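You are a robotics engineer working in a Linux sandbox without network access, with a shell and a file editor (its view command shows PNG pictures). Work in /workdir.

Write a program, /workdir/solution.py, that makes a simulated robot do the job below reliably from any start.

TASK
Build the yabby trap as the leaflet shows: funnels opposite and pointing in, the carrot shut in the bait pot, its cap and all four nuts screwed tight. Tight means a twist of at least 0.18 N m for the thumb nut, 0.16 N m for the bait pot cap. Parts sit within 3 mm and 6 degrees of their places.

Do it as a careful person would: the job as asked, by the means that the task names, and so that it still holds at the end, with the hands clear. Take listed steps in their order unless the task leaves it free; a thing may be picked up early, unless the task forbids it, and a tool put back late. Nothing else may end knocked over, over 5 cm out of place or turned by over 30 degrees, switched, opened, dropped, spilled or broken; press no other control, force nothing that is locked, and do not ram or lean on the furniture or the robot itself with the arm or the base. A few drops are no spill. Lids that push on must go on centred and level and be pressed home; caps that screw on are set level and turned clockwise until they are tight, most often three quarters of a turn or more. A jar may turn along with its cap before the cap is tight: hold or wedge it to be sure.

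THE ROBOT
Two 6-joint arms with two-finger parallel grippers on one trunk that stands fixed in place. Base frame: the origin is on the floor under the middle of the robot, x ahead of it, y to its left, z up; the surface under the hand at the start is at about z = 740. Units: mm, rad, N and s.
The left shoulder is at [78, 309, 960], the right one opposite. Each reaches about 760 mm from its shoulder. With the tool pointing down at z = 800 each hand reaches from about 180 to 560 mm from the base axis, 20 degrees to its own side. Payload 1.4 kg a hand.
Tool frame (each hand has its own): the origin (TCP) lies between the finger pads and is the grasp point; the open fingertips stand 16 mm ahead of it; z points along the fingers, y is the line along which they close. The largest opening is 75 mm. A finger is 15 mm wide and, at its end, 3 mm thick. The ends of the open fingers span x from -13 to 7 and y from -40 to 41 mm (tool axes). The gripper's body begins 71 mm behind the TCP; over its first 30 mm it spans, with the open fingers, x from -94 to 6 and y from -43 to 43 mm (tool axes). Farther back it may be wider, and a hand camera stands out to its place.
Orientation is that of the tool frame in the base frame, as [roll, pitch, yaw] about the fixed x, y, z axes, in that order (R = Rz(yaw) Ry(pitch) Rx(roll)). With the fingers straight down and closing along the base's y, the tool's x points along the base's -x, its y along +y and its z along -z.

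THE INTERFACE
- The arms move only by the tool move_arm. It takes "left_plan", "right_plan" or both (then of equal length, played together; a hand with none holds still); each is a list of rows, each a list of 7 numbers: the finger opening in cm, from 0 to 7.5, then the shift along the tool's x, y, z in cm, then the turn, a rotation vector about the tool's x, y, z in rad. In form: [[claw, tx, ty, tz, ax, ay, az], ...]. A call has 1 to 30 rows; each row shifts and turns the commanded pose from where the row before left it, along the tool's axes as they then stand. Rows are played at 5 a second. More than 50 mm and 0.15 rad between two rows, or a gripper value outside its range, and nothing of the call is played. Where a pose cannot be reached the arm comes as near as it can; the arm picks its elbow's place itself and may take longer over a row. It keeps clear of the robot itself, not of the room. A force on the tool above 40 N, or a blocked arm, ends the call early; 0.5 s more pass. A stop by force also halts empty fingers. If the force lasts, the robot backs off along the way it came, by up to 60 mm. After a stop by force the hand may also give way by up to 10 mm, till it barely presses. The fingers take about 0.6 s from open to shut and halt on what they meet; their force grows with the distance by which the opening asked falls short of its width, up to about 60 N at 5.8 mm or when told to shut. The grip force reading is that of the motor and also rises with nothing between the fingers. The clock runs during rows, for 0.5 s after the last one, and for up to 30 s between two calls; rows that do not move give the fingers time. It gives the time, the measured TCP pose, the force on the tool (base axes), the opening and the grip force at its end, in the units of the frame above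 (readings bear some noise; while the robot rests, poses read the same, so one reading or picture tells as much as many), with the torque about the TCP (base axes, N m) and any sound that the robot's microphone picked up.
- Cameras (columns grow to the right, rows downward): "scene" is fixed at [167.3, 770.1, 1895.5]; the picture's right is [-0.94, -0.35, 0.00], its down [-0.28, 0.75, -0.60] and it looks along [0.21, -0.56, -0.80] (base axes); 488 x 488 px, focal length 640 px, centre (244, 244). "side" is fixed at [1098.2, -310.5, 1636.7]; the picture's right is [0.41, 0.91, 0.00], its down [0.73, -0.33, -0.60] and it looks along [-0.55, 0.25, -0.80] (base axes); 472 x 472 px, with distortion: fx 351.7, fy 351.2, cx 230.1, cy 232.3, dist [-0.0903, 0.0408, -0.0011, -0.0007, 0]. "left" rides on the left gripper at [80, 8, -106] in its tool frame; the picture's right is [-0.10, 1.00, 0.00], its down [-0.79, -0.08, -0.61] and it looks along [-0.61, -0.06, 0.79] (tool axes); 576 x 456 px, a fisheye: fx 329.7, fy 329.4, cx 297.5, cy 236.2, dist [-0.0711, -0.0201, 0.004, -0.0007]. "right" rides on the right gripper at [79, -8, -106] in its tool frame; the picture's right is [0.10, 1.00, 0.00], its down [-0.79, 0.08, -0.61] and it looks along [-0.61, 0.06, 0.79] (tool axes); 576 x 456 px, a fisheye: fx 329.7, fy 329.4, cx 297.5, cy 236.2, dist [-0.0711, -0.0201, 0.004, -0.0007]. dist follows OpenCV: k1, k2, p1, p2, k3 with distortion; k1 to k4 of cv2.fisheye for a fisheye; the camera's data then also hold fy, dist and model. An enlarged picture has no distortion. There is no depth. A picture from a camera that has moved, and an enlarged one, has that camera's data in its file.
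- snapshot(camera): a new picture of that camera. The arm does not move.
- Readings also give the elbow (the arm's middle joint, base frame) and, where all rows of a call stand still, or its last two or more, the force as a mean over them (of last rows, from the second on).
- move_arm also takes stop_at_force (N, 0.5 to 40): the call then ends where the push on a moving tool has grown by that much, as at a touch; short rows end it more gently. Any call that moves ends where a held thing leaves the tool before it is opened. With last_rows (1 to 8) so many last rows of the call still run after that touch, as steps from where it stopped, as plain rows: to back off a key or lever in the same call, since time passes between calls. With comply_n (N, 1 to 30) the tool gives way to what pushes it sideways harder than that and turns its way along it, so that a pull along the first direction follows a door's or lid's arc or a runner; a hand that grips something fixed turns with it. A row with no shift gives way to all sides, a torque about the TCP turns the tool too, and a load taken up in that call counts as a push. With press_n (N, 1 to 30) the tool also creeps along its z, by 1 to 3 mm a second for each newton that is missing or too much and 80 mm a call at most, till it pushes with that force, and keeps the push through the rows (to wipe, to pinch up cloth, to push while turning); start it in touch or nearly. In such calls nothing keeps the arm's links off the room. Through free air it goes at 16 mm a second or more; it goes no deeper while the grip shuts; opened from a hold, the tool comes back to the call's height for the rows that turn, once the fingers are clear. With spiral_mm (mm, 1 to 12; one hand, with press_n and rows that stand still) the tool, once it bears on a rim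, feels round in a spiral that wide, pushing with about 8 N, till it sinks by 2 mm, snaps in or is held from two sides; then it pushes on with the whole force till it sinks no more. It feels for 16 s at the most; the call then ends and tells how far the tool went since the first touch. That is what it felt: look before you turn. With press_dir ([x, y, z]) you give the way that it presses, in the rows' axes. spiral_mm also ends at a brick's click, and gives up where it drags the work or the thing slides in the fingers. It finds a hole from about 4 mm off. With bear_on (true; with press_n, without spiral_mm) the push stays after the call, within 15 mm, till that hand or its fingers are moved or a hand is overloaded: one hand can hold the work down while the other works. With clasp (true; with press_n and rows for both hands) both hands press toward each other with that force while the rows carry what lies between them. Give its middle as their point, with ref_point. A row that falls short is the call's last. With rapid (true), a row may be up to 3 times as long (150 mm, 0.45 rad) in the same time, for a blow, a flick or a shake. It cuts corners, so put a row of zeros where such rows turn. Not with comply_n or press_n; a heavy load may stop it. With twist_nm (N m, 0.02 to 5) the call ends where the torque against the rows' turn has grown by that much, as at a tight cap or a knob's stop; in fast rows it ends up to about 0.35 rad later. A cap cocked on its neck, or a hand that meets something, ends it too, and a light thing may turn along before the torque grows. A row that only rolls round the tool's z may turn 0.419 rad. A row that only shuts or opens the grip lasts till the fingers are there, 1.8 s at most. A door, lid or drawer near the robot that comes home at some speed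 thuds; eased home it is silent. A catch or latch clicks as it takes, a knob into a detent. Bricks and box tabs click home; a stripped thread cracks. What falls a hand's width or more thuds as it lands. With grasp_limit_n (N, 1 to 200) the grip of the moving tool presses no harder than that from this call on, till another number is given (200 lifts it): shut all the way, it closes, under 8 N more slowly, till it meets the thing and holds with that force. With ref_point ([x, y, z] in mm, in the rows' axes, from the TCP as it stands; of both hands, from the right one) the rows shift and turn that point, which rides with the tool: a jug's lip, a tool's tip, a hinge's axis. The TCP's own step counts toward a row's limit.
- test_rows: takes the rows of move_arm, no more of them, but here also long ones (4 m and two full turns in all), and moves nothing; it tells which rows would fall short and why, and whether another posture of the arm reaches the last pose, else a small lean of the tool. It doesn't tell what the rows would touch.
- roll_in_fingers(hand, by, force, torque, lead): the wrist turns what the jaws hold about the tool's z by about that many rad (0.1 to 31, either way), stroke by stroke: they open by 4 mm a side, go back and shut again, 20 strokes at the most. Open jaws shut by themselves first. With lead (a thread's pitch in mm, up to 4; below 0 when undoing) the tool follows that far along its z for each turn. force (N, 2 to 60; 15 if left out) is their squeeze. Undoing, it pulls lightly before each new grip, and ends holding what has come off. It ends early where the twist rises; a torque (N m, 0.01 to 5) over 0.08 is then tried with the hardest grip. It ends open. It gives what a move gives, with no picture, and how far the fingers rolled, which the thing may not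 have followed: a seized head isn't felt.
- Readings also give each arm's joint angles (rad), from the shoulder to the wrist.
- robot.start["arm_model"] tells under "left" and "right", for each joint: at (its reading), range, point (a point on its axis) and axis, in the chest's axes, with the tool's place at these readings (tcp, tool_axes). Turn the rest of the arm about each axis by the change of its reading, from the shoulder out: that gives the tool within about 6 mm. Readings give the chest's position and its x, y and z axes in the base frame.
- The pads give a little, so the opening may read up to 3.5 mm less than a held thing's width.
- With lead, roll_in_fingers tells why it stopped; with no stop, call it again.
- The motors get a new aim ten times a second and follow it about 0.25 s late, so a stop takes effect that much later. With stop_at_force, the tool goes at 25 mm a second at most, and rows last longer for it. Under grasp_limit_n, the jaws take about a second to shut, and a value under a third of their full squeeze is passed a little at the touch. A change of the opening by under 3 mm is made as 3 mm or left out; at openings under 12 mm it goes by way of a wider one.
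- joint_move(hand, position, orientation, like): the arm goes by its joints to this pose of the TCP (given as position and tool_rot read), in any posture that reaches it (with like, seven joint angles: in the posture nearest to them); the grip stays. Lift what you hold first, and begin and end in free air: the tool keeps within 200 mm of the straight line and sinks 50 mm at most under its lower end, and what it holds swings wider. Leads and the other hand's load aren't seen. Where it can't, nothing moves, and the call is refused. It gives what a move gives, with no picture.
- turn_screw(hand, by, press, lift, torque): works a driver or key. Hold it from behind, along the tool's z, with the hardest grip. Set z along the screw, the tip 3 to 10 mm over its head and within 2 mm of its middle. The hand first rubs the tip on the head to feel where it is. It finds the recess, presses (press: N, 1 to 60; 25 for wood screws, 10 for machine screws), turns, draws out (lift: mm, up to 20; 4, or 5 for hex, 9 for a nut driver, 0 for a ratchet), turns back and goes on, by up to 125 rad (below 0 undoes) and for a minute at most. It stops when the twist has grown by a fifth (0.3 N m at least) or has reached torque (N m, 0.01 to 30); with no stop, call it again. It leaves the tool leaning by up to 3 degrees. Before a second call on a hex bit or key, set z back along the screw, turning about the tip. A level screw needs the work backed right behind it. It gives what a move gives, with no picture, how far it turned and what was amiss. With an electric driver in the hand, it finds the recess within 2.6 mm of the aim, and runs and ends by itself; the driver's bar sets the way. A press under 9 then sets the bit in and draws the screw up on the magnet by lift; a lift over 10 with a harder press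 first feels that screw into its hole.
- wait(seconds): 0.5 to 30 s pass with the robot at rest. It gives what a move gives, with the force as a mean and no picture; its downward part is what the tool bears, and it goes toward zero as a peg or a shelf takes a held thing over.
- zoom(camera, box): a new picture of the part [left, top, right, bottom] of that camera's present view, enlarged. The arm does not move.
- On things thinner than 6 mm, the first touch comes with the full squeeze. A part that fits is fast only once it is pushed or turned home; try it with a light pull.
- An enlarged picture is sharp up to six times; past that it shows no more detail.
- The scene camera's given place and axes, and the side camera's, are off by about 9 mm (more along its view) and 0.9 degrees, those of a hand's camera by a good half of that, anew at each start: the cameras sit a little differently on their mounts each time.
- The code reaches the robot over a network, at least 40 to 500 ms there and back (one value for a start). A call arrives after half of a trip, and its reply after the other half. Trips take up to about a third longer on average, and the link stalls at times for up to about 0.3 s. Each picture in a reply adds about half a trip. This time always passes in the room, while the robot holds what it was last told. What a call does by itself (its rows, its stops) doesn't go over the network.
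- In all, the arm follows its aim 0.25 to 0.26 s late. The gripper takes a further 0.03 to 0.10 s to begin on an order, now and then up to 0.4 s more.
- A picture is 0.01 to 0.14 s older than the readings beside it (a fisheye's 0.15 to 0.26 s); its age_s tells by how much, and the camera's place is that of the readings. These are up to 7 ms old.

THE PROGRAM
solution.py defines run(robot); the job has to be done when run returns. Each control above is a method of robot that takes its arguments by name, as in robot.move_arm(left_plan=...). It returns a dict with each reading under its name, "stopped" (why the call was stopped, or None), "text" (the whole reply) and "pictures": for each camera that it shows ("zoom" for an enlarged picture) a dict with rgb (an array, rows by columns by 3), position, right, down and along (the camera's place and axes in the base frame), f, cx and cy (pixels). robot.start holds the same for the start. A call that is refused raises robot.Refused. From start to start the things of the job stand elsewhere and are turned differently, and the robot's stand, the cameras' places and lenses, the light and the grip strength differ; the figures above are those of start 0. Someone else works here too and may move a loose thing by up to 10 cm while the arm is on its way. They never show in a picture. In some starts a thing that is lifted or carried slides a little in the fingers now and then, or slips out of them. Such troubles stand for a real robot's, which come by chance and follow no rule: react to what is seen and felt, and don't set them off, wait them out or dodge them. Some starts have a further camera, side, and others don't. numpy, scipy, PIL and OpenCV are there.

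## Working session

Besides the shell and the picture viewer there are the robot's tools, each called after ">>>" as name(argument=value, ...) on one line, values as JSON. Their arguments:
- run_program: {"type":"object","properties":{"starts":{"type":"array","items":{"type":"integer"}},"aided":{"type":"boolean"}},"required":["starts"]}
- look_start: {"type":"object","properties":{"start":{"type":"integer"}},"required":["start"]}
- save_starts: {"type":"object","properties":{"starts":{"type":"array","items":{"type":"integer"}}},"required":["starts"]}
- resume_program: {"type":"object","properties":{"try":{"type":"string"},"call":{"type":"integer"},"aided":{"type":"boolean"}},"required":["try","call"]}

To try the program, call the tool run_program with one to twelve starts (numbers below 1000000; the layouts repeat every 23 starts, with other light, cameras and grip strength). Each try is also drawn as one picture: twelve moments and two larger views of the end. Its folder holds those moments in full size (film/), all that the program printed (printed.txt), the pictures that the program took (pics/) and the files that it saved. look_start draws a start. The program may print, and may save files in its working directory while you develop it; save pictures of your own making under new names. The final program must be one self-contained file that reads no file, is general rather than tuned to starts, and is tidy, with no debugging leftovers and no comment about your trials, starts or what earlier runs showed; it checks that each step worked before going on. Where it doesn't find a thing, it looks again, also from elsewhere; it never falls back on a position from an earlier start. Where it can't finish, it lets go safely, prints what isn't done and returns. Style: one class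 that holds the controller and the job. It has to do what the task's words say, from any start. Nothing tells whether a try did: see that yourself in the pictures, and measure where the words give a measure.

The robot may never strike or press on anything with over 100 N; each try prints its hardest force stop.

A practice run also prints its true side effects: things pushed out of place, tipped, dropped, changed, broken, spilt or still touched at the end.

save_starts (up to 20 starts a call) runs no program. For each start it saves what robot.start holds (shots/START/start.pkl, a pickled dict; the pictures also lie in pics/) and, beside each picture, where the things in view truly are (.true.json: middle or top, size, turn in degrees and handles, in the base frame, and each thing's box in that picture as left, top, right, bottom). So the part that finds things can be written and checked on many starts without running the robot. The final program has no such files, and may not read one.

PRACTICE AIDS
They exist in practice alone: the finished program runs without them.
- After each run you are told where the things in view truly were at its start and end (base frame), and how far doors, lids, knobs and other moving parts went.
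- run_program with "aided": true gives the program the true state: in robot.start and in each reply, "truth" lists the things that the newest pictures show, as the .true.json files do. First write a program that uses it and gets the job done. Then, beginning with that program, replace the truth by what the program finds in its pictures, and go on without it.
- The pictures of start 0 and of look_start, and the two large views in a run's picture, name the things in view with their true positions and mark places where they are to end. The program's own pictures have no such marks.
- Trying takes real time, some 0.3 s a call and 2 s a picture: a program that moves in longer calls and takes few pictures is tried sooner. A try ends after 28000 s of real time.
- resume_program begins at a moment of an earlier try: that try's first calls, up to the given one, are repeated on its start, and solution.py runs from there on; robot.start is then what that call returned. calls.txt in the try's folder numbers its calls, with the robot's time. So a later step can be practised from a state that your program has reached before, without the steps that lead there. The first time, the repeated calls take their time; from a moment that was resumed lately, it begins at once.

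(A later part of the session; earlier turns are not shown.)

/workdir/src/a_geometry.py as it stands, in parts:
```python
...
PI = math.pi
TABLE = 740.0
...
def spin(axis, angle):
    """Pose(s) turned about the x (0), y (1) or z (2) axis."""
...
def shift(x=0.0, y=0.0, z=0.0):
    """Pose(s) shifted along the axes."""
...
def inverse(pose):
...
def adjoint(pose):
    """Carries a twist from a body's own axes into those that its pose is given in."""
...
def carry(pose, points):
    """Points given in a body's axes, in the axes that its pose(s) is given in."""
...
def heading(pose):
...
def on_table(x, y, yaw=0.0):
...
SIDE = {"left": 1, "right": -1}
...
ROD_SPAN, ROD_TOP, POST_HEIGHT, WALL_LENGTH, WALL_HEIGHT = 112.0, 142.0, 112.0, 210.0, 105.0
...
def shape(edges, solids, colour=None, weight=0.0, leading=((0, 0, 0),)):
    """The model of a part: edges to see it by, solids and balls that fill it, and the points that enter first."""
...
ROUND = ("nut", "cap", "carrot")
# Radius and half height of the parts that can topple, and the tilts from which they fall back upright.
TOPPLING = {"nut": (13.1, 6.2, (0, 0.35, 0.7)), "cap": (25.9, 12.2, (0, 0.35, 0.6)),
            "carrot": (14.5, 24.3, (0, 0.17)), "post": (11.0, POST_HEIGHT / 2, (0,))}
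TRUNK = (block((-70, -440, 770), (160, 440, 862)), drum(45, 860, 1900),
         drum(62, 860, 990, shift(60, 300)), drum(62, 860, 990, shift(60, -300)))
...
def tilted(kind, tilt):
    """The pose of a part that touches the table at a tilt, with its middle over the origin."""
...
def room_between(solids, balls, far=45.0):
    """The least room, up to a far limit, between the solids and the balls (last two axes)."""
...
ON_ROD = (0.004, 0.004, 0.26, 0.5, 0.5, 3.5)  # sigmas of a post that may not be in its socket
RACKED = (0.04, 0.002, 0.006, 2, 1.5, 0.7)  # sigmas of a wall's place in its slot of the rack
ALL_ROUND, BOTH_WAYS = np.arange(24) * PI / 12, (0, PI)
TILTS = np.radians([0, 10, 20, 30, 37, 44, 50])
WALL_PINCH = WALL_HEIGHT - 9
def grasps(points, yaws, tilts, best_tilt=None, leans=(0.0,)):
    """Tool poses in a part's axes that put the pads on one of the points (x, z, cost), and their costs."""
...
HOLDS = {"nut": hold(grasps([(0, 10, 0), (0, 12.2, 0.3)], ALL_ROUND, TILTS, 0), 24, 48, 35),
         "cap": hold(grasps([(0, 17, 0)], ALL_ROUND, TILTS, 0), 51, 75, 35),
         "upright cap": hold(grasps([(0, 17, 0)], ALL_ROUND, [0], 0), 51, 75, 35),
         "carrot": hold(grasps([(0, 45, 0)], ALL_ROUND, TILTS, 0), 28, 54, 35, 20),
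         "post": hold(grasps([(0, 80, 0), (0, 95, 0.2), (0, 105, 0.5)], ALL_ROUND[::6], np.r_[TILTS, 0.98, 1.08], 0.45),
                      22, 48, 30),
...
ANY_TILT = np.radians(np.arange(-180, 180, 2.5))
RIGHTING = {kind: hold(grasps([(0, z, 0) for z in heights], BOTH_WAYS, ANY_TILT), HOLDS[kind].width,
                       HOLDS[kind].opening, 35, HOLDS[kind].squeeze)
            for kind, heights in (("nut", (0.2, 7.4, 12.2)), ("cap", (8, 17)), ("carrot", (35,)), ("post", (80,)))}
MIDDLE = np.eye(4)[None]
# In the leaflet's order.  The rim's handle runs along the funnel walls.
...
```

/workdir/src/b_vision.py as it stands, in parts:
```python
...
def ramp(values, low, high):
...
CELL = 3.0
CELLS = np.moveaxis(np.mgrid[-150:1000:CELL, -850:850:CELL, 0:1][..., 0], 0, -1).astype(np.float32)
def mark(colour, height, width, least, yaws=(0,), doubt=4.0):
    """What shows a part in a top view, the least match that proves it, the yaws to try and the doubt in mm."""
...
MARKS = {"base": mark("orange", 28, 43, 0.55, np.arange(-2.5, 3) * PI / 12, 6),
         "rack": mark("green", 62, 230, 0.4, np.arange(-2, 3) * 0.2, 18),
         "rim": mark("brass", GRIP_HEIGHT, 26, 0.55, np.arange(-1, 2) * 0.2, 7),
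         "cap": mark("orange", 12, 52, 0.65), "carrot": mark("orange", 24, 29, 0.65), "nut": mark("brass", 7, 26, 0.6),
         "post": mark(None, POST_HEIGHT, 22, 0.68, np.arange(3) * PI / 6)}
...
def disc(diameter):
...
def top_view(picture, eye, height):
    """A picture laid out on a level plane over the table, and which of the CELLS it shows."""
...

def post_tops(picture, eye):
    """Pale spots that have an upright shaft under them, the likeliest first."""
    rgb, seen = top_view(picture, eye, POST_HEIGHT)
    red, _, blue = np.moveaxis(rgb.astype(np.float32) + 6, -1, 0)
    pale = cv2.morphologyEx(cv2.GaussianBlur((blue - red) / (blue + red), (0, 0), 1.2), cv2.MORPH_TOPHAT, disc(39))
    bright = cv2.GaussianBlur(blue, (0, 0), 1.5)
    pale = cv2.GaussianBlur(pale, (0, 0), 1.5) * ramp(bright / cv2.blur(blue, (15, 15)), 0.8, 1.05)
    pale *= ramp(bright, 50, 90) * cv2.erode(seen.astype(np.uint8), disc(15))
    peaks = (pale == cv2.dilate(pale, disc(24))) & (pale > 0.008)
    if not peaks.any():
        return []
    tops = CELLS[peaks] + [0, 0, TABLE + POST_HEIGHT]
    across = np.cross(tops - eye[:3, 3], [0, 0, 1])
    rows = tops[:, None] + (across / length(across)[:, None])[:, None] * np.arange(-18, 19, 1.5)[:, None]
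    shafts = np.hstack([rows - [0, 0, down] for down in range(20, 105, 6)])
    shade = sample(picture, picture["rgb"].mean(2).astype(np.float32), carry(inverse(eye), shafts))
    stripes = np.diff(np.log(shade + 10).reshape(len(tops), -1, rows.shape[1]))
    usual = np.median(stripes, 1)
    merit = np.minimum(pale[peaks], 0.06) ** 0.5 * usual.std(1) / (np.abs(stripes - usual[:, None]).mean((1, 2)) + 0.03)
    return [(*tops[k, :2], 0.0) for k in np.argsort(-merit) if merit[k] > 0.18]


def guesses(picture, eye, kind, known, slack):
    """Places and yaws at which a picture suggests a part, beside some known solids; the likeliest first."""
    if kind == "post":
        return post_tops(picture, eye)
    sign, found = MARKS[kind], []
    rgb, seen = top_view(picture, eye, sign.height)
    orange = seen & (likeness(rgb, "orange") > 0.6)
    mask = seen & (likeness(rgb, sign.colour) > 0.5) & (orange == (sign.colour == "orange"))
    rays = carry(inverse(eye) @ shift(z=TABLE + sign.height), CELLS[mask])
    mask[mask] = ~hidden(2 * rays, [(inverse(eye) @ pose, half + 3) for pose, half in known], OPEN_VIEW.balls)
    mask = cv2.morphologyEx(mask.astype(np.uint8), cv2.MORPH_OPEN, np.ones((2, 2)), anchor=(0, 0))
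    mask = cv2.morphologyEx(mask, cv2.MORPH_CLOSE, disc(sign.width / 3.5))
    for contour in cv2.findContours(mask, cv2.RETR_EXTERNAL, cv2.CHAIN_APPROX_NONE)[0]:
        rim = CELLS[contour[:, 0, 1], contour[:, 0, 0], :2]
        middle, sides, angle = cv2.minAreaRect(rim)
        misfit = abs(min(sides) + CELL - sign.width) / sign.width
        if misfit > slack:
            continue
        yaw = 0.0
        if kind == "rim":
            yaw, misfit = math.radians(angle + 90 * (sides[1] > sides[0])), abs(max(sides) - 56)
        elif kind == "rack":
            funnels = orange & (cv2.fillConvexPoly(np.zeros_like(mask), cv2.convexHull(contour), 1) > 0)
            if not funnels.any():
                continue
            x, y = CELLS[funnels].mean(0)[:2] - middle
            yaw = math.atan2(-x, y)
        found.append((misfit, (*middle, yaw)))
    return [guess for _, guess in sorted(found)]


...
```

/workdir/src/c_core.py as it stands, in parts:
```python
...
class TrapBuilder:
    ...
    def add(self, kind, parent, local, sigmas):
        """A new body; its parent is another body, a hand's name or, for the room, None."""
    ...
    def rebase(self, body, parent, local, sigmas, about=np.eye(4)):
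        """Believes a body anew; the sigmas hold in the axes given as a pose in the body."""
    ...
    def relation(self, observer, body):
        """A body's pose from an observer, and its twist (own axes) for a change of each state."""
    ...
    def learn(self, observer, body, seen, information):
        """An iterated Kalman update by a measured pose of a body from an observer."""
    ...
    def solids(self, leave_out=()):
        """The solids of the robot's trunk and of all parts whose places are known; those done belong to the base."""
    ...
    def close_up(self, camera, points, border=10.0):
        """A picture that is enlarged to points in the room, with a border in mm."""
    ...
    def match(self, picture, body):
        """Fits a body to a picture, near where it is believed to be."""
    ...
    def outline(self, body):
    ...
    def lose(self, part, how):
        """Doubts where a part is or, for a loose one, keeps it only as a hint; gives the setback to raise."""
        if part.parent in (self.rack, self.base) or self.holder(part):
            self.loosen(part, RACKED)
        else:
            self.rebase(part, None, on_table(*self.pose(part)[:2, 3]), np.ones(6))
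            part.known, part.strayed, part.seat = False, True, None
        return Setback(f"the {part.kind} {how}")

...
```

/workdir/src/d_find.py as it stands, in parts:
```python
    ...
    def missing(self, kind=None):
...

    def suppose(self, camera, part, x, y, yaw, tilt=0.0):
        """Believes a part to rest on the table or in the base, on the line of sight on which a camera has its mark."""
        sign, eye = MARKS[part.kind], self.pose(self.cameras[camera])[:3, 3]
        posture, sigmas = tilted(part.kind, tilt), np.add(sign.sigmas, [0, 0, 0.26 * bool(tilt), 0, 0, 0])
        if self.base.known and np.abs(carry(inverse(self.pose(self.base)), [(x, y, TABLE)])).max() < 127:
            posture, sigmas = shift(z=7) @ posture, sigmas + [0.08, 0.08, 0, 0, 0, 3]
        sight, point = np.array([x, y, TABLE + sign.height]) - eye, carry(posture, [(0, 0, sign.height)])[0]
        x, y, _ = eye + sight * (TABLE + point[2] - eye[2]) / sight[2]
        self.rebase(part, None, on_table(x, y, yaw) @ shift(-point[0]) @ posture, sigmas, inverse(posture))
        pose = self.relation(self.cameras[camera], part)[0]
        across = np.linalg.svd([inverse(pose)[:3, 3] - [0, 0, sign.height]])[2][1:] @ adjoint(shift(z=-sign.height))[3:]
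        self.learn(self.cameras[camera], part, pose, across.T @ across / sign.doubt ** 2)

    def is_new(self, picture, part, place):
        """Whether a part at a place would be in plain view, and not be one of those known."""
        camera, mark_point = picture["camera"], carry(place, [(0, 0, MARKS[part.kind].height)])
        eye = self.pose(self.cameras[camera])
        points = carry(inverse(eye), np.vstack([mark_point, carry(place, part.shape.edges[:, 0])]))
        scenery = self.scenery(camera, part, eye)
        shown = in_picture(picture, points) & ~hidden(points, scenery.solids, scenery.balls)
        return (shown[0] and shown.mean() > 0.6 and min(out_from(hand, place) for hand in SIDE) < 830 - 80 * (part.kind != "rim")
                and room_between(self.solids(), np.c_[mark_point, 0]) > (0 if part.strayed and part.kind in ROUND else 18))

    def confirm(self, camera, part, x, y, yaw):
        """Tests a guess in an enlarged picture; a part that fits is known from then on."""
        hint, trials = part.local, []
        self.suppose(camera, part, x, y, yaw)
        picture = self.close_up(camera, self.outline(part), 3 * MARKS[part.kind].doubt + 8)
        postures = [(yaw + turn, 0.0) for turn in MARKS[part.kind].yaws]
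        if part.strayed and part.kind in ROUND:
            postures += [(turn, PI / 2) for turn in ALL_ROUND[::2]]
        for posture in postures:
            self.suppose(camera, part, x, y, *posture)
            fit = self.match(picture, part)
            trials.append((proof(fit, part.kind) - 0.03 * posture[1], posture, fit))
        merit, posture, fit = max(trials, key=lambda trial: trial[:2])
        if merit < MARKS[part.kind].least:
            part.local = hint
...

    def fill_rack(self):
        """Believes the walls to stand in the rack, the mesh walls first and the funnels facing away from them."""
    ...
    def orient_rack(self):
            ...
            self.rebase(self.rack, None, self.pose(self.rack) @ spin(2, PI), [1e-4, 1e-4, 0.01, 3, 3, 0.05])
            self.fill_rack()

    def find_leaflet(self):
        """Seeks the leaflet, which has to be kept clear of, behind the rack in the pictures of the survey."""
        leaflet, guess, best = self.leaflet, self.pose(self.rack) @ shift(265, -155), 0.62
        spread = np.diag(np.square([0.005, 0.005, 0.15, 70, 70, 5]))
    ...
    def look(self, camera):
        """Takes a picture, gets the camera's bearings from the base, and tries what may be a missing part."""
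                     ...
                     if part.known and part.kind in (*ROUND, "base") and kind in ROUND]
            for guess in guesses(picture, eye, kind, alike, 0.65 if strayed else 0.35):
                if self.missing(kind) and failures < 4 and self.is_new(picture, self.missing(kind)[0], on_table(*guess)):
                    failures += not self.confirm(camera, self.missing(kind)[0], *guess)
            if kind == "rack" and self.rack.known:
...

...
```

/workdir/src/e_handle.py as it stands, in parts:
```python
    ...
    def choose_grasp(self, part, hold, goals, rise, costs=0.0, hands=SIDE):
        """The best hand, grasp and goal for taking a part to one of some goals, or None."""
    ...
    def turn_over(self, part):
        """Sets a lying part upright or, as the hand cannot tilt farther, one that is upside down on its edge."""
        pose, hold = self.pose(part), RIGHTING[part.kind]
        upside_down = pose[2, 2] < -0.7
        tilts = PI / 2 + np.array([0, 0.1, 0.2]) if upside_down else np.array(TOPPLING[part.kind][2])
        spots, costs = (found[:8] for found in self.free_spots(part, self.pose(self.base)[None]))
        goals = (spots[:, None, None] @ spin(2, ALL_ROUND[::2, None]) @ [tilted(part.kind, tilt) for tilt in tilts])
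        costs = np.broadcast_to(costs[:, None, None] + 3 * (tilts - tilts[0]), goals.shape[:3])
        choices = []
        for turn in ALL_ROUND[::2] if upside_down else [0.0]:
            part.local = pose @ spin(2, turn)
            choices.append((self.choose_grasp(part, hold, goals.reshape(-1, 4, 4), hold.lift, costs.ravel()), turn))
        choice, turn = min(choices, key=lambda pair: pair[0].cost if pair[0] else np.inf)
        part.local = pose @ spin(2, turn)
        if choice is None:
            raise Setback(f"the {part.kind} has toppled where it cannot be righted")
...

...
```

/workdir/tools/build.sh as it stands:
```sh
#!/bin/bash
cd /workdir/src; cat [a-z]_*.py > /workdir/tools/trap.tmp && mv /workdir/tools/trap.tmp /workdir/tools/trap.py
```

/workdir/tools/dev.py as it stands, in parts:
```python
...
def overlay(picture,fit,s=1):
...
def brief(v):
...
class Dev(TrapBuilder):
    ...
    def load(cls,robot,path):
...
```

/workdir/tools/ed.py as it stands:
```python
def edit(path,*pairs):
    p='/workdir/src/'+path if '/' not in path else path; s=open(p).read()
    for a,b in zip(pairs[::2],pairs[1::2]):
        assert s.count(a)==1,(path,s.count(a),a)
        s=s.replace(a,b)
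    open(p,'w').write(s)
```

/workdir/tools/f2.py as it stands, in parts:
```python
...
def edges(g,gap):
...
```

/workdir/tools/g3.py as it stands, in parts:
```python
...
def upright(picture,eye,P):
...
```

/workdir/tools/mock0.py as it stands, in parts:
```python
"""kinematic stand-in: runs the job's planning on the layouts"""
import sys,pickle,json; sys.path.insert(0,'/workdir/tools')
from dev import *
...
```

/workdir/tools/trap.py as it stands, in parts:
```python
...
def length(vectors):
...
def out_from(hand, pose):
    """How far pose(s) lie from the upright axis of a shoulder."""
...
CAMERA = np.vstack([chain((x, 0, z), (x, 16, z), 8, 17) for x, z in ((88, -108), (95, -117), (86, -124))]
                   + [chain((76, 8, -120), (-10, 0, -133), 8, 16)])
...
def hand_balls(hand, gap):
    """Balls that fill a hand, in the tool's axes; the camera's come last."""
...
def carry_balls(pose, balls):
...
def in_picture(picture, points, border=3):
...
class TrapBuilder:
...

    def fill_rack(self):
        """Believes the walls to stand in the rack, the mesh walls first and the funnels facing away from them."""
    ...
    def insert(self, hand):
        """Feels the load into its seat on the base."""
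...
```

```bash
cd /workdir; cat /tmp/mockall.out | cut -c1-330; cat > /tmp/e1.py <<'E'
import sys; sys.path.insert(0,'/workdir/tools')
from ed import edit
edit('a_geometry.py',
'''# Radius and half height of the parts that can topple, and the tilts from which they fall back upright.
TOPPLING = {"nut": (13.1, 6.2, (0, 0.35, 0.7)), "cap": (25.9, 12.2, (0, 0.35, 0.6)),
            "carrot": (14.5, 24.3, (0, 0.17)), "post": (11.0, POST_HEIGHT / 2, (0,))}
''','''# Half width and half height of the parts that can topple, and the tilts from which they fall back upright.
TOPPLING = {"carrot": (14.5, 24.3, (0, 0.17)), "post": (11.0, POST_HEIGHT / 2, (0, 0.08))}
''',
'''RIGHTING = {kind: hold(grasps([(0, z, 0) for z in heights], BOTH_WAYS, ANY_TILT), HOLDS[kind].width,
                       HOLDS[kind].opening, 35, HOLDS[kind].squeeze)
            for kind, heights in (("nut", (0.2, 7.4, 12.2)), ("cap", (8, 17)), ("carrot", (35,)), ("post", (80,)))}
''','''RIGHTING = {kind: hold(grasps([(0, height, 0)], BOTH_WAYS, ANY_TILT), HOLDS[kind].width, HOLDS[kind].opening, 35,
                       HOLDS[kind].squeeze) for kind, height in (("carrot", 35), ("post", 80))}
''',
'''RACKED = (0.04, 0.002, 0.006, 2, 1.5, 0.7)  # sigmas of a wall's place in its slot of the rack
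''','''RACKED = (0.04, 0.002, 0.006, 2, 1.5, 0.7)  # sigmas of a wall's place in its slot of the rack
ASKEW = (0.1, 0.04, 0.06, 30, 7, 8)  # sigmas of a wall that has fallen back onto the rack
''')
edit('b_vision.py',
'''def post_tops(picture, eye):
    """Pale spots that have an upright shaft under them, the likeliest first."""
    rgb, seen = top_view(picture, eye, POST_HEIGHT)
''','''def paleness(picture, eye, height):
    """How much the cells of a top view stand out from what is round them as a post's bare metal does."""
    rgb, seen = top_view(picture, eye, height)
''',
'''    pale *= ramp(bright, 50, 90) * cv2.erode(seen.astype(np.uint8), disc(15))
    peaks''','''    return pale * ramp(bright, 50, 90) * cv2.erode(seen.astype(np.uint8), disc(15))


def lying_posts(picture, eye):
    """Pale bars of a post's length, the likeliest first."""
    height, yaws, merits = TOPPLING["post"][0], np.arange(24) * PI / 24, []
    pale = np.minimum(paleness(picture, eye, 1.6 * height), 0.06)
    for yaw in yaws:
        along, across = np.abs(np.tensordot(spin(2, -yaw)[:2, :2], np.mgrid[-78:79:CELL, -78:79:CELL], 1))
        line, ends = (across < 2) & (along < 40), (across < 9) * np.select([along < 56, along < 78], [1, -1])
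        merits.append(np.minimum(2 * cv2.erode(pale, line.astype(np.uint8)), cv2.filter2D(pale, -1, ends / ends.sum() * 0.6)))
    merit, way = np.max(merits, 0), np.argmax(merits, 0)
    peaks = (merit == cv2.dilate(merit, disc(39))) & (merit > 0.008)
    middles, yaws = CELLS[peaks] + [0, 0, TABLE + 1.6 * height], yaws[way[peaks]]
    return [(middles[k], yaws[k], PI / 2) for k in np.argsort(-merit[peaks])]


def post_tops(picture, eye):
    """Pale spots that have an upright shaft under them, the likeliest first."""
    pale = paleness(picture, eye, POST_HEIGHT)
    peaks''',
'''    return [(*tops[k, :2], 0.0) for k in np.argsort(-merit) if merit[k] > 0.18]
''','''    return [(tops[k], 0.0, 0.0) for k in np.argsort(-merit) if merit[k] > 0.18]
''',
'''def guesses(picture, eye, kind, known, slack):
    """Places and yaws at which a picture suggests a part, beside some known solids; the likeliest first."""
    if kind == "post":
        return post_tops(picture, eye)
''','''def guesses(picture, eye, kind, known, strayed):
    """Marks, yaws and tilts at which a picture suggests a part, beside some known solids; the likeliest first."""
    if kind == "post":
        return (lying_posts(picture, eye)[:2] if strayed else []) + post_tops(picture, eye)
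''',
"        if misfit > slack:","        if misfit > (0.65 if strayed else 0.35):",
"found.append((misfit, (*middle, yaw)))","found.append((misfit, ((*middle, TABLE + sign.height), yaw, 0.0)))")
edit('d_find.py',
'''    def suppose(self, camera, part, x, y, yaw, tilt=0.0):
        """Believes a part to rest on the table or in the base, on the line of sight on which a camera has its mark."""
        sign, eye = MARKS[part.kind], self.pose(self.cameras[camera])[:3, 3]
        posture, sigmas = tilted(part.kind, tilt), np.add(sign.sigmas, [0, 0, 0.26 * bool(tilt), 0, 0, 0])
        if self.base.known and np.abs(carry(inverse(self.pose(self.base)), [(x, y, TABLE)])).max() < 127:
            posture, sigmas = shift(z=7) @ posture, sigmas + [0.08, 0.08, 0, 0, 0, 3]
        sight, point = np.array([x, y, TABLE + sign.height]) - eye, carry(posture, [(0, 0, sign.height)])[0]
        x, y, _ = eye + sight * (TABLE + point[2] - eye[2]) / sight[2]
        self.rebase(part, None, on_table(x, y, yaw) @ shift(-point[0]) @ posture, sigmas, inverse(posture))
        pose = self.relation(self.cameras[camera], part)[0]
        across = np.linalg.svd([inverse(pose)[:3, 3] - [0, 0, sign.height]])[2][1:] @ adjoint(shift(z=-sign.height))[3:]
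        self.learn(self.cameras[camera], part, pose, across.T @ across / sign.doubt ** 2)

    def is_new(self, picture, part, place):
        """Whether a part at a place would be in plain view, and not be one of those known."""
        camera, mark_point = picture["camera"], carry(place, [(0, 0, MARKS[part.kind].height)])
        eye = self.pose(self.cameras[camera])
        points = carry(inverse(eye), np.vstack([mark_point, carry(place, part.shape.edges[:, 0])]))
''','''    def suppose(self, camera, part, point, yaw, tilt):
        """Believes a part to rest on the table or in the base, with its mark on a camera's line of sight to a point.

        The mark of a part that has toppled is its middle.
        """
        sign, eye = MARKS[part.kind], self.pose(self.cameras[camera])[:3, 3]
        height, posture, sigmas = sign.height, tilted(part.kind, tilt), np.array(sign.sigmas)
        if tilt:
            height, sigmas[2] = TOPPLING[part.kind][1], 0.26
        if self.base.known and np.abs(carry(inverse(self.pose(self.base)), [point])[0, :2]).max() < 127:
            posture, sigmas = shift(z=7) @ posture, sigmas + [0.08, 0.08, 0, 0, 0, 3]
        x, y, _ = eye + (point - eye) * (TABLE + (posture @ shift(z=height))[2, 3] - eye[2]) / (point - eye)[2]
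        self.rebase(part, None, on_table(x, y, yaw) @ posture, sigmas, inverse(posture))
        pose = self.relation(self.cameras[camera], part)[0]
        across = np.linalg.svd([inverse(pose)[:3, 3] - [0, 0, height]])[2][1:] @ adjoint(shift(z=-height))[3:]
        self.learn(self.cameras[camera], part, pose, across.T @ across / sign.doubt ** 2)

    def is_new(self, picture, part, point, yaw, tilt):
        """Whether a part with its mark at a point would be in plain view, and not be one of those known."""
        camera, place = picture["camera"], on_table(*point[:2], yaw) @ tilted(part.kind, tilt)
        eye = self.pose(self.cameras[camera])
        points = carry(inverse(eye), np.vstack([point, carry(place, part.shape.edges[:, 0])]))
''',
'''and room_between(self.solids(), np.c_[mark_point, 0]) > (0 if part.strayed and part.kind in ROUND else 18))

    def confirm(self, camera, part, x, y, yaw):''','''and room_between(self.solids(), np.c_[[point], 0]) > (0 if part.strayed and part.kind in ROUND else 18))

    def confirm(self, camera, part, point, yaw, tilt):''',
'''        self.suppose(camera, part, x, y, yaw)
        picture = self.close_up(camera, self.outline(part), 3 * MARKS[part.kind].doubt + 8)
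        postures = [(yaw + turn, 0.0) for turn in MARKS[part.kind].yaws]
        if part.strayed and part.kind in ROUND:
            postures += [(turn, PI / 2) for turn in ALL_ROUND[::2]]
        for posture in postures:
            self.suppose(camera, part, x, y, *posture)
''','''        self.suppose(camera, part, point, yaw, tilt)
        picture = self.close_up(camera, self.outline(part), 3 * MARKS[part.kind].doubt + 8)
        postures = [(yaw, tilt)] if tilt else [(yaw + turn, 0.0) for turn in MARKS[part.kind].yaws]
        if part.strayed and part.kind == "carrot":
            postures += [(turn, PI / 2) for turn in ALL_ROUND[::2]]
        for posture in postures:
            self.suppose(camera, part, point, *posture)
''',
'''        self.suppose(camera, part, x, y, *posture)
        self.learn(self.cameras[camera], part, fit.seen, fit.information)
        part.known = True
        return True
''','''        self.suppose(camera, part, point, *posture)
        self.learn(self.cameras[camera], part, fit.seen, fit.information)
        part.known = True
        return True

    def seek_wall(self, picture, wall):
        """Seeks a wall round the place where it fell; it may stand in a slot, or on the ridges and lean."""
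        hint, trials = wall.local, []
        others = [self.pose(part) for part in self.parts if part.known and "wall" in part.kind]
        for across, lean in itertools.product(range(-45, 46, 15), (-0.25, 0, 0.25)):
            guess = hint @ shift(0, across, 16) @ spin(0, lean)
            self.rebase(wall, None, guess, ASKEW)
            fit = self.match(picture, wall)
            if fit is not None and fit.points > 40:
                place = self.pose(self.cameras[picture["camera"]]) @ fit.pose
                if all(np.abs(carry(inverse(other) @ place, wall.shape.edges[:, 0])[:, 1]).max() > 20 for other in others):
                    trials.append((fit.match - 0.006 * fit.surprise ** 2, guess, fit))
        merit, guess, fit = max(trials, default=(0, hint, None), key=lambda trial: trial[0])
        wall.local = hint
        if merit > 0.6:
            self.rebase(wall, None, guess, ASKEW)
            self.learn(self.cameras[picture["camera"]], wall, fit.seen, fit.information)
            wall.known = True
''',
'''            for guess in guesses(picture, eye, kind, alike, 0.65 if strayed else 0.35):
                if self.missing(kind) and failures < 4 and self.is_new(picture, self.missing(kind)[0], on_table(*guess)):
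''','''            for guess in guesses(picture, eye, kind, alike, strayed):
                if self.missing(kind) and failures < 4 + 2 * strayed and self.is_new(picture, self.missing(kind)[0], *guess):
''',
'''                self.fill_rack()
        if sure and''','''                self.fill_rack()
        for part in self.missing():
            if part.strayed and "wall" in part.kind and camera in SIDE:
                self.seek_wall(picture, part)
        if sure and''')
edit('c_core.py','on_table(*self.pose(part)[:2, 3]), np.ones(6))','on_table(*self.pose(part)[:2, 3], heading(self.pose(part))), np.ones(6))')
edit('e_handle.py',
'''        """Sets a lying part upright or, as the hand cannot tilt farther, one that is upside down on its edge."""
        pose, hold = self.pose(part), RIGHTING[part.kind]
        upside_down = pose[2, 2] < -0.7
        tilts = PI / 2 + np.array([0, 0.1, 0.2]) if upside_down else np.array(TOPPLING[part.kind][2])
        spots''','''        """Sets a lying part upright, on whichever end suits the hand."""
        _, middle, tilts = TOPPLING[part.kind]
        pose, hold = self.pose(part), RIGHTING[part.kind]
        spots''',
'''costs[:, None, None] + 3 * (tilts - tilts[0]), goals.shape[:3])
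        choices = []
        for turn in ALL_ROUND[::2] if upside_down else [0.0]:
            part.local = pose @ spin(2, turn)
            choices.append((self.choose_grasp(part, hold, goals.reshape(-1, 4, 4), hold.lift, costs.ravel()), turn))
        choice, turn = min(choices, key=lambda pair: pair[0].cost if pair[0] else np.inf)
        part.local = pose @ spin(2, turn)
''','''costs[:, None, None] + np.multiply(tilts, 3), goals.shape[:3])
        choices = []
        for part.local in (pose, pose @ shift(z=2 * middle) @ spin(1, PI)):
            choices.append((self.choose_grasp(part, hold, goals.reshape(-1, 4, 4), hold.lift, costs.ravel()), part.local))
        choice, part.local = min(choices, key=lambda pair: pair[0].cost if pair[0] else np.inf)
''')
E
sleep 120; cat /tmp/mockall.out | cut -c1-330;  python3 /tmp/e1.py; sed -n 1,110p src/a_geometry.py | grep -n "def heading" -A4
```

```text
 0 nut@361,4>320 220 y-110 haul base@588,-44>325 -18 y0 
 1 cap@382,-145>360 -300 y-89 nut@329,-18>300 280 y94 nut@318,119>280 380 y136 haul base@571,102>315 36 y-0 
 2 nut@368,-115>380 -400 y61 haul base@610,52>325 6 y0 
 3 nut@320,-119>320 -240 y-8 nut@314,-5>320 -360 y-151 nut@506,-56>420 -400 y171 haul base@423,211>325 0 y-0 cap@650,-304>440 -280 y-18 
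 4 nut@343,-131>300 -280 y-52 haul base@606,-49>310 -30 y0 post@670,317>420 420 y-65 post@419,419>280 200 y-111 nut@478,-237>380 -360 y-131 haul rim@771,-362>631 -342 y-178 
 5 nut@354,-55>420 -240 y-68 nut@420,-136>400 -340 y-9 haul base@602,49>325 0 y0 
 6 nut@334,-155>300 -240 y-25 nut@417,-84>420 -220 y80 haul base@583,15>325 0 y0 
 7 nut@420,-177>420 -220 y1 nut@379,56>300 260 y-157 haul base@573,49>325 6 y-0 
 8 cap@329,-63>280 -420 y38 nut@405,-93>420 -220 y-32 haul base@570,112>325 0 y-0 
 9 rim@594,-134>560 -300 y92 nut@277,-70>280 -420 y70 nut@338,207>280 400 y92 nut@361,-115>260 -240 y-95 haul base@500,213>325 0 y-0 
 10 carrot@289,-198>300 -260 y-28 nut@365,7>300 240 y-44 haul base@573,-42>325 -6 y0 
 11 cap@456,-192>420 -320 y14 nut@436,88>280 300 y17 nut@406,-118>300 -420 y74 nut@370,-7>280 -220 y-161 haul base@638,105>325 0 y0 
 12 nut@334,70>300 260 y180 nut@382,-42>320 -320 y-102 haul base@595,47>330 18 y-2 
 13 nut@455,-197>420 -260 y160 haul base@625,-40>325 -18 y-0 nut@608,-228>360 -360 y-115 nut@529,-419>400 -460 y90 haul rim@787,-336>627 -336 y-175 
 14 carrot@462,-173>440 -260 y79 nut@330,79>280 240 y-112 nut@330,-112>320 -240 y32 haul base@598,34>325 0 y0 
 15 nut@372,76>280 240 y-34 nut@333,3>300 -260 y1 haul base@577,19>325 0 y0 
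 16 cap@370,-159>360 -260 y-85 nut@334,80>300 260 y33 nut@418,-22>440 -360 y-22 haul base@623,-22>325 -0 y-0 
 17 nut@396,50>340 260 y177 nut@442,-32>440 -240 y144 haul base@623,7>325 -0 y-0 
 18 nut@382,121>300 260 y114 nut@469,-167>440 -220 y135 haul base@574,14>325 0 y0 
 19 cap@497,-134>400 -240 y7 haul base@301,7>325 -6 y-0 nut@543,-369>360 -300 y-62 haul rim@767,-253>607 -253 y-5 
 20 nut@351,115>320 260 y-77 nut@374,-53>300 -260 y-100 haul base@571,62>325 0 y0 
 21 cap@410,-21>300 280 y115 nut@380,-143>280 -240 y-170 nut@300,-89>280 -400 y-40 haul base@620,104>325 6 y-0 
 22 rim@592,165>700 180 y-25 carrot@391,-82>480 -220 y47 nut@279,213>40 660 y-33 nut@273,121>560 -300 y26 nut@476,44>560 -140 y5 nut@247,161>360 660 y-178 haul base@411,402>330 18 y-2 cap@665,-51>360 280 y126 
76:def heading(pose):
77-    return math.atan2(pose[1, 0], pose[0, 0])
78-
79-
80-def wrap(angle, period=2 * PI):
```

```bash
cd /workdir; python3 - <<'E'
import sys; sys.path.insert(0,'/workdir/tools')
from ed import edit
edit('e_handle.py','''        for part.local in (pose, pose @ shift(z=2 * middle) @ spin(1, PI)):
            choices.append((self.choose_grasp(part, hold, goals.reshape(-1, 4, 4), hold.lift, costs.ravel()), part.local))
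''','''        for local in (pose, pose @ shift(z=2 * middle) @ spin(1, PI)):
            part.local = local
            choices.append((self.choose_grasp(part, hold, goals.reshape(-1, 4, 4), hold.lift, costs.ravel()), local))
''')
E
tools/build.sh; cat > /tmp/x2.py <<'E'
import sys,glob; sys.path.insert(0,'/workdir/tools')
from dev import *
truth={300:[(652,598)],301:[(360,249),(335,313)],303:[(563,345)],305:[(611,400),(326,273)],307:[(294,403)],310:[(567,499)],311:[(506,624)],299:[]}
for r in sorted(glob.glob('/workdir/runs/042_*')):
    d=pickle.load(open(r+'/drops.pkl','rb')); n=int(r[-3:])
    for k,h,pic,eye in d['shots']:
        if k not in (None,'post','mesh wall','funnel wall'): continue
        t=time.time(); g=lying_posts(pic,eye); t=time.time()-t
        out=[]
        for T in truth[n]:
            P=np.array([[*T,755.]])
            if not in_picture(pic,carry(inverse(eye),P))[0]: continue
            ds=[length(np.array(a[0][:2])-T) for a in g]
            out.append('rank %d d %.0f'%(np.argmin(ds),min(ds)) if ds and min(ds)<40 else 'MISS')
        print(n,pic['camera'],k,len(g),out,[tuple(a[0][:2].astype(int).tolist()) for a in g[:3]],'%.1f'%t)
E
python3 /tmp/x2.py | grep -v "\[\] \[" | cut -c1-150
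```

```text
300 left post 28 ['rank 0 d 11'] [(663, 599), (789, -613), (885, 347)] 0.3
300 left post 5 ['rank 0 d 12'] [(663, 593), (627, 617), (999, 848)] 0.2
300 left mesh wall 35 ['rank 0 d 14'] [(666, 596), (450, 134), (825, 848)] 0.3
300 left funnel wall 27 ['MISS'] [(228, 650), (231, 644), (234, 638)] 0.3
300 scene None 91 ['rank 0 d 2'] [(654, 599), (672, 152), (537, -22)] 0.3
300 side None 53 ['rank 0 d 5'] [(657, 596), (600, 218), (672, 152)] 0.3
301 left post 40 ['rank 1 d 12', 'rank 0 d 14'] [(348, 317), (372, 248), (504, 86)] 0.3
301 left post 18 ['rank 1 d 10', 'rank 0 d 10'] [(345, 314), (369, 245), (510, 107)] 0.2
301 left mesh wall 31 ['rank 0 d 6'] [(366, 248), (831, -640), (510, 101)] 0.3
301 scene None 49 ['rank 1 d 9', 'rank 0 d 11'] [(345, 317), (369, 248), (675, 152)] 0.3
301 side None 25 ['rank 1 d 9', 'rank 0 d 10'] [(345, 311), (369, 248), (729, 71)] 0.3
303 left post 20 ['rank 0 d 10'] [(573, 344), (636, -736), (651, -805)] 0.2
303 left post 44 ['rank 1 d 21'] [(498, -7), (570, 365), (723, -403)] 0.2
303 left mesh wall 38 ['MISS'] [(498, -7), (501, -82), (531, 56)] 0.2
303 left funnel wall 9 ['MISS'] [(567, 59), (540, 56), (621, 59)] 0.3
303 side None 57 ['rank 15 d 39'] [(639, 59), (570, -163), (720, -4)] 0.3
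303 scene None 69 ['rank 32 d 23'] [(498, -7), (633, -163), (660, -160)] 0.3
305 left post 59 ['rank 16 d 28', 'rank 0 d 11'] [(333, 281), (630, 140), (471, -16)] 0.3
305 left post 47 ['rank 0 d 17'] [(624, 389), (684, 197), (657, 743)] 0.3
305 left funnel wall 44 ['rank 0 d 27'] [(633, 416), (693, -7), (606, 137)] 0.3
305 scene None 75 ['rank 0 d 7', 'rank 5 d 15'] [(612, 407), (627, -82), (696, -19)] 0.3
305 side None 109 ['rank 3 d 12', 'rank 0 d 8'] [(327, 281), (696, 74), (624, 134)] 0.3
307 left post 42 ['rank 0 d 12'] [(303, 395), (657, 470), (909, 428)] 0.3
307 side None 92 ['rank 0 d 8'] [(300, 398), (999, 137), (687, 119)] 0.3
307 scene None 56 ['rank 0 d 9'] [(303, 401), (744, 773), (849, 770)] 0.3
310 left post 60 ['rank 0 d 35'] [(594, 476), (528, 95), (741, -76)] 0.3
310 left post 31 ['rank 2 d 14'] [(540, 380), (561, 521), (579, 506)] 0.3
310 left mesh wall 58 ['rank 8 d 9'] [(624, -610), (525, 89), (426, -223)] 0.3
310 left funnel wall 42 ['rank 0 d 6'] [(573, 497), (627, -1), (849, -13)] 0.3
310 side None 54 ['rank 0 d 3'] [(570, 500), (525, 113), (552, 434)] 0.3
310 scene None 57 ['rank 49 d 39'] [(525, 65), (525, 128), (573, -13)] 0.3
311 left post 52 ['rank 0 d 4'] [(510, 623), (690, 386), (465, 80)] 0.3
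311 left post 54 ['MISS'] [(627, 155), (750, 65), (693, 74)] 0.3
311 left mesh wall 87 ['rank 65 d 5'] [(465, 80), (570, 149), (537, 146)] 0.3
311 left funnel wall 20 ['rank 1 d 11'] [(681, 410), (498, 617), (450, 536)] 0.3
311 side None 56 ['rank 11 d 32'] [(552, -73), (534, 146), (630, -70)] 0.3
```

```bash
cd /workdir; python3 - <<'E'
import sys; sys.path.insert(0,'/workdir/tools')
from ed import edit
edit('b_vision.py','''    height, yaws, merits = TOPPLING["post"][0], np.arange(24) * PI / 24, []
    pale = np.minimum(paleness(picture, eye, 1.6 * height), 0.06)
''','''    pale, yaws, merits = np.minimum(paleness(picture, eye, 20), 0.06), np.arange(24) * PI / 24, []
''','''        merits.append(np.minimum(2 * cv2.erode(pale, line.astype(np.uint8)), cv2.filter2D(pale, -1, ends / ends.sum() * 0.6)))
''','''        weakest, bounded = cv2.erode(pale, line.astype(np.uint8)), cv2.filter2D(pale, -1, ends / ends.sum())
        merits.append(np.minimum(2 * weakest, 0.6 * bounded))
''','CELLS[peaks] + [0, 0, TABLE + 1.6 * height], yaws','CELLS[peaks] + [0, 0, TABLE + TOPPLING["post"][0]], yaws',
'''        return (lying_posts(picture, eye)[:2] if strayed else []) + post_tops(picture, eye)
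''','''        in_turn = itertools.zip_longest(post_tops(picture, eye), lying_posts(picture, eye) if strayed else [])
        return [guess for pair in in_turn for guess in pair if guess]
''')
edit('d_find.py','''        return (shown[0] and shown.mean() > 0.6 and min(out_from(hand, place) for hand in SIDE) < 830 - 80 * (part.kind != "rim")
                and room_between(self.solids(), np.c_[[point], 0]) > (0 if part.strayed and part.kind in ROUND else 18))
''','''        farthest, apart = 830 if part.kind == "rim" else 750, 0 if tilt or part.strayed and part.kind in ROUND else 18
        return (shown[0] and shown.mean() > 0.6 and min(out_from(hand, place) for hand in SIDE) < farthest
                and room_between(self.solids(), np.c_[[point], 0]) > apart)
''')
E
tools/build.sh; cat > /tmp/x3.py <<'E'
import sys,glob; sys.path.insert(0,'/workdir/tools')
from dev import *
os.chdir('/tmp')
class H(Dev):
    dump=False
    def scenery(s,camera,body,eye):
        tc=inverse(eye); balls=carry_balls(inverse(s.mnt),hand_balls('left',75)[:-len(CAMERA)]) if camera in SIDE else np.zeros((0,4))
        return SimpleNamespace(solids=[(tc@p,h) for p,h in s.solids([body])],balls=balls)
    def picture(s,camera,box=None): return s.pic
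    def close_up(s,*a): return s.pic
    def log(s,*a): pass
ims=[]; what=sys.argv[1]
for r in sorted(glob.glob('/workdir/runs/042_*'))[int(sys.argv[2]):int(sys.argv[3])]:
    d=pickle.load(open(r+'/drops.pkl','rb')); n=int(r[-3:])
    for k,h,pic,eye in d['shots']:
        if not k or what not in k: continue
        s=H.load(None,r+'/end.pkl'); s.mnt=s.cameras['left'].local.copy(); s.pic=pic
        s.rebase(s.cameras[pic['camera']],None,eye,[.004]*3+[2]*3)
        p=min((q for q in s.parts if q.kind==k),key=lambda q:length(s.pose(q)[:2,3]-[2000,0]-h[:2]))
        p.local=shift(-2000)@p.local; p.known=False; t=time.time()
        if 'wall' in k:
            p.local=on_table(*h[:2],heading(s.pose(s.rack))); s.seek_wall(pic,p)
        else: s.look(pic['camera'])
        fit=s.match(pic,p) if p.known else None
        txt='%d %s '%(n,k[:4])+('m%.2f n%d'%(fit.match,fit.points) if fit else 'none')
        print(txt,brief(s.pose(p)),np.round(h[:2]),'%.1f s'%(time.time()-t),flush=True)
        im=cv2.resize(overlay(pic,fit),(400,317),interpolation=cv2.INTER_AREA); cv2.putText(im,txt,(5,305),0,.55,(255,255,0),2); ims.append(im)
c=4
while len(ims)%c: ims.append(ims[0]*0)
cv2.imwrite('/workdir/v/z%s.png'%sys.argv[2],np.vstack([np.hstack(ims[i:i+c]) for i in range(0,len(ims),c)])[...,::-1])
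E
export OMP_NUM_THREADS=1 OPENBLAS_NUM_THREADS=1; python3 /tmp/x3.py wall 0 4 > /tmp/a.txt 2>&1 & python3 /tmp/x3.py wall 4 8 > /tmp/b.txt 2>&1; wait; cat /tmp/a.txt /tmp/b.txt
```

```text
299 mesh none P(608 102 740 y5 t0) [608. 102.] 0.8 s
299 funn m0.78 n42 P(454 238 753 y5 t7) [444. 221.] 0.8 s
300 mesh m0.71 n61 P(483 310 762 y0 t9) [540. 336.] 0.8 s
300 funn m0.81 n61 P(501 400 747 y2 t1) [497. 400.] 0.9 s
301 mesh m0.88 n56 P(561 258 750 y3 t20) [613. 211.] 0.8 s
301 funn m0.86 n65 P(557 338 771 y4 t38) [561. 330.] 0.8 s
303 mesh m0.93 n51 P(504 133 745 y-1 t4) [501. 131.] 0.8 s
303 funn m0.74 n41 P(500 223 770 y1 t16) [498. 228.] 0.8 s
305 mesh m0.90 n49 P(568 199 745 y1 t5) [554. 202.] 0.9 s
305 funn none P(576 428 740 y1 t0) [576. 428.] 0.8 s
307 mesh m0.77 n47 P(564 307 755 y-2 t20) [591. 282.] 0.8 s
307 funn m0.82 n44 P(566 418 751 y-7 t14) [570. 448.] 0.9 s
310 mesh m0.91 n39 P(474 280 748 y-3 t5) [469. 283.] 0.8 s
310 funn m0.62 n55 P(488 476 751 y-3 t15) [481. 448.] 0.8 s
311 mesh m0.80 n40 P(533 238 748 y-2 t5) [529. 240.] 0.8 s
311 funn m0.85 n61 P(532 344 747 y-1 t3) [534. 346.] 1.0 s
```

View /workdir/v/z0.png

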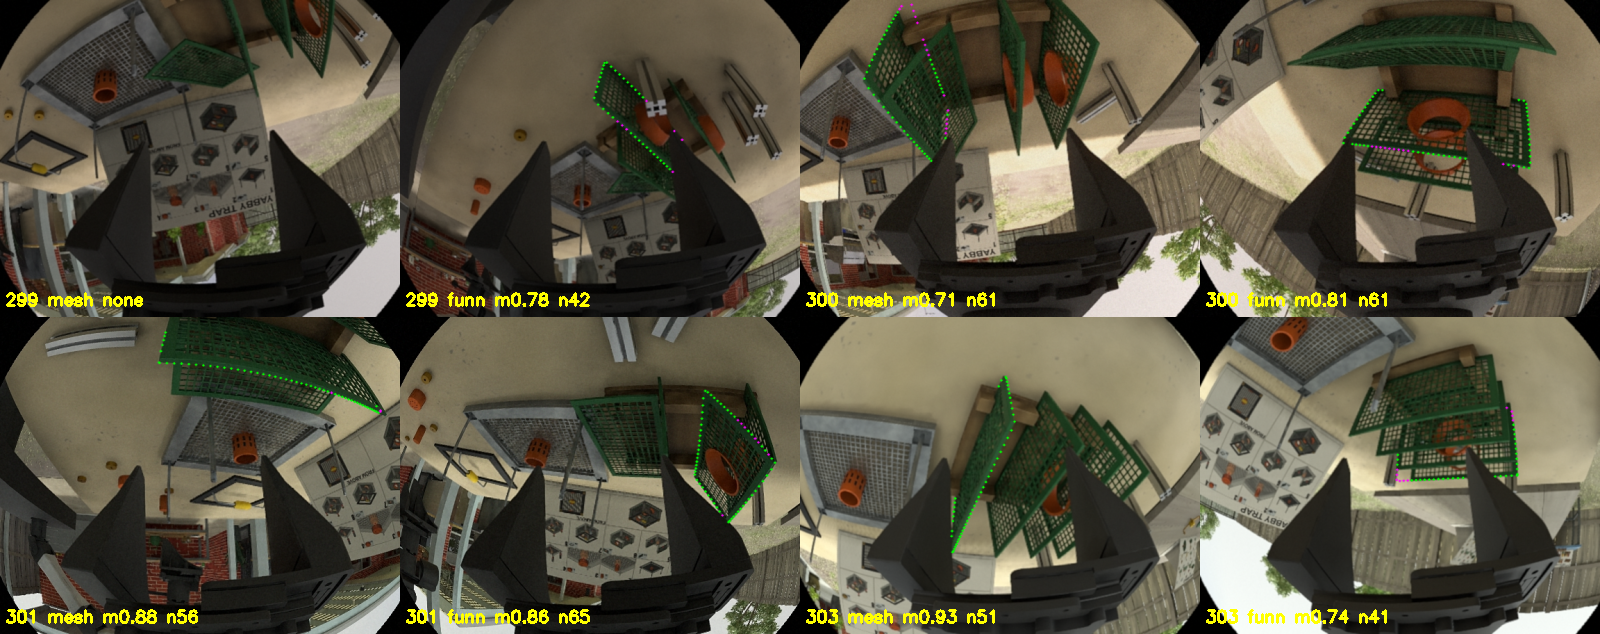

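```bash
cd /workdir; python3 - <<'E'
import sys; sys.path.insert(0,'/workdir/tools')
from ed import edit
s=open('/workdir/src/d_find.py').read()
a=s.index('    def seek_wall'); b=s.index('    def fill_rack')
s=s[:a]+'''    def seek_wall(self, picture, wall):
        """Seeks a wall round the place where it fell, by the edges that the other walls do not account for."""
        hint, trials = wall.local, []
        others = [self.match(picture, part) for part in self.parts if part.known and "wall" in part.kind]
        taken = np.vstack([fit.pixels for fit in others if fit is not None] + [(-9, -9)])
        for along, across, lean in itertools.product((-40, 40), range(-45, 46, 15), (-0.4, -0.2, 0, 0.2, 0.4)):
            guess = hint @ shift(along, across, 16) @ spin(0, lean)
            self.rebase(wall, None, guess, ASKEW)
            fit = self.match(picture, wall)
            if fit is not None:
                new = length(fit.pixels[:, None] - taken).min(1) > 5
                trials.append((fit.agrees @ new - (1 - fit.agrees).sum() - 0.3 * fit.surprise ** 2, guess, fit))
        merit, guess, fit = max(trials, default=(0, hint, None), key=lambda trial: trial[0])
        wall.local = hint
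        if merit > 24:
            self.rebase(wall, None, guess, ASKEW)
            self.learn(self.cameras[picture["camera"]], wall, fit.seen, fit.information)
            wall.known = True

'''+s[b:]
open('/workdir/src/d_find.py','w').write(s)
E
tools/build.sh; sed -i 's/        wall.local = hint$/        wall.local = hint; print("merit %.0f"%merit,end=" ")/' tools/trap.py
export OMP_NUM_THREADS=1 OPENBLAS_NUM_THREADS=1; python3 /tmp/x3.py wall 0 4 > /tmp/a.txt 2>&1 & python3 /tmp/x3.py wall 4 8 > /tmp/b.txt 2>&1; wait; cat /tmp/a.txt /tmp/b.txt; tools/build.sh; python3 -c "
import cv2,numpy as np
cv2.imwrite('/workdir/v/z.png',np.vstack([cv2.imread('/workdir/v/z%d.png'%i) for i in (0,4)]))"
```

```text
merit -11 299 mesh none P(608 102 740 y5 t0) [608. 102.] 3.1 s
merit 24 299 funn m0.81 n39 P(452 241 757 y6 t7) [444. 221.] 2.9 s
merit 34 300 mesh m0.93 n41 P(503 397 743 y2 t2) [540. 336.] 3.0 s
merit 49 300 funn m0.81 n62 P(501 398 747 y2 t1) [497. 400.] 3.3 s
merit 27 301 mesh m0.67 n81 P(577 189 755 y4 t37) [613. 211.] 2.9 s
merit 30 301 funn m0.86 n65 P(557 338 770 y4 t37) [561. 330.] 2.7 s
merit 56 303 mesh m0.94 n52 P(504 131 746 y-1 t4) [501. 131.] 3.0 s
merit 10 303 funn none P(498 228 740 y-1 t0) [498. 228.] 3.3 s
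merit 32 305 mesh m0.90 n49 P(568 198 746 y1 t5) [554. 202.] 2.9 s
merit 8 305 funn none P(576 428 740 y1 t0) [576. 428.] 2.9 s
merit 32 307 mesh m0.94 n41 P(565 270 756 y-1 t7) [591. 282.] 2.6 s
merit 32 307 funn m0.95 n37 P(571 450 745 y-5 t3) [570. 448.] 2.9 s
merit 39 310 mesh m0.92 n35 P(481 278 743 y-3 t5) [469. 283.] 3.0 s
merit 34 310 funn m0.96 n37 P(487 448 745 y-3 t2) [481. 448.] 2.9 s
merit 23 311 mesh none P(529 240 740 y-1 t0) [529. 240.] 2.9 s
merit 57 311 funn m0.85 n61 P(532 346 746 y-1 t3) [534. 346.] 3.9 s
```

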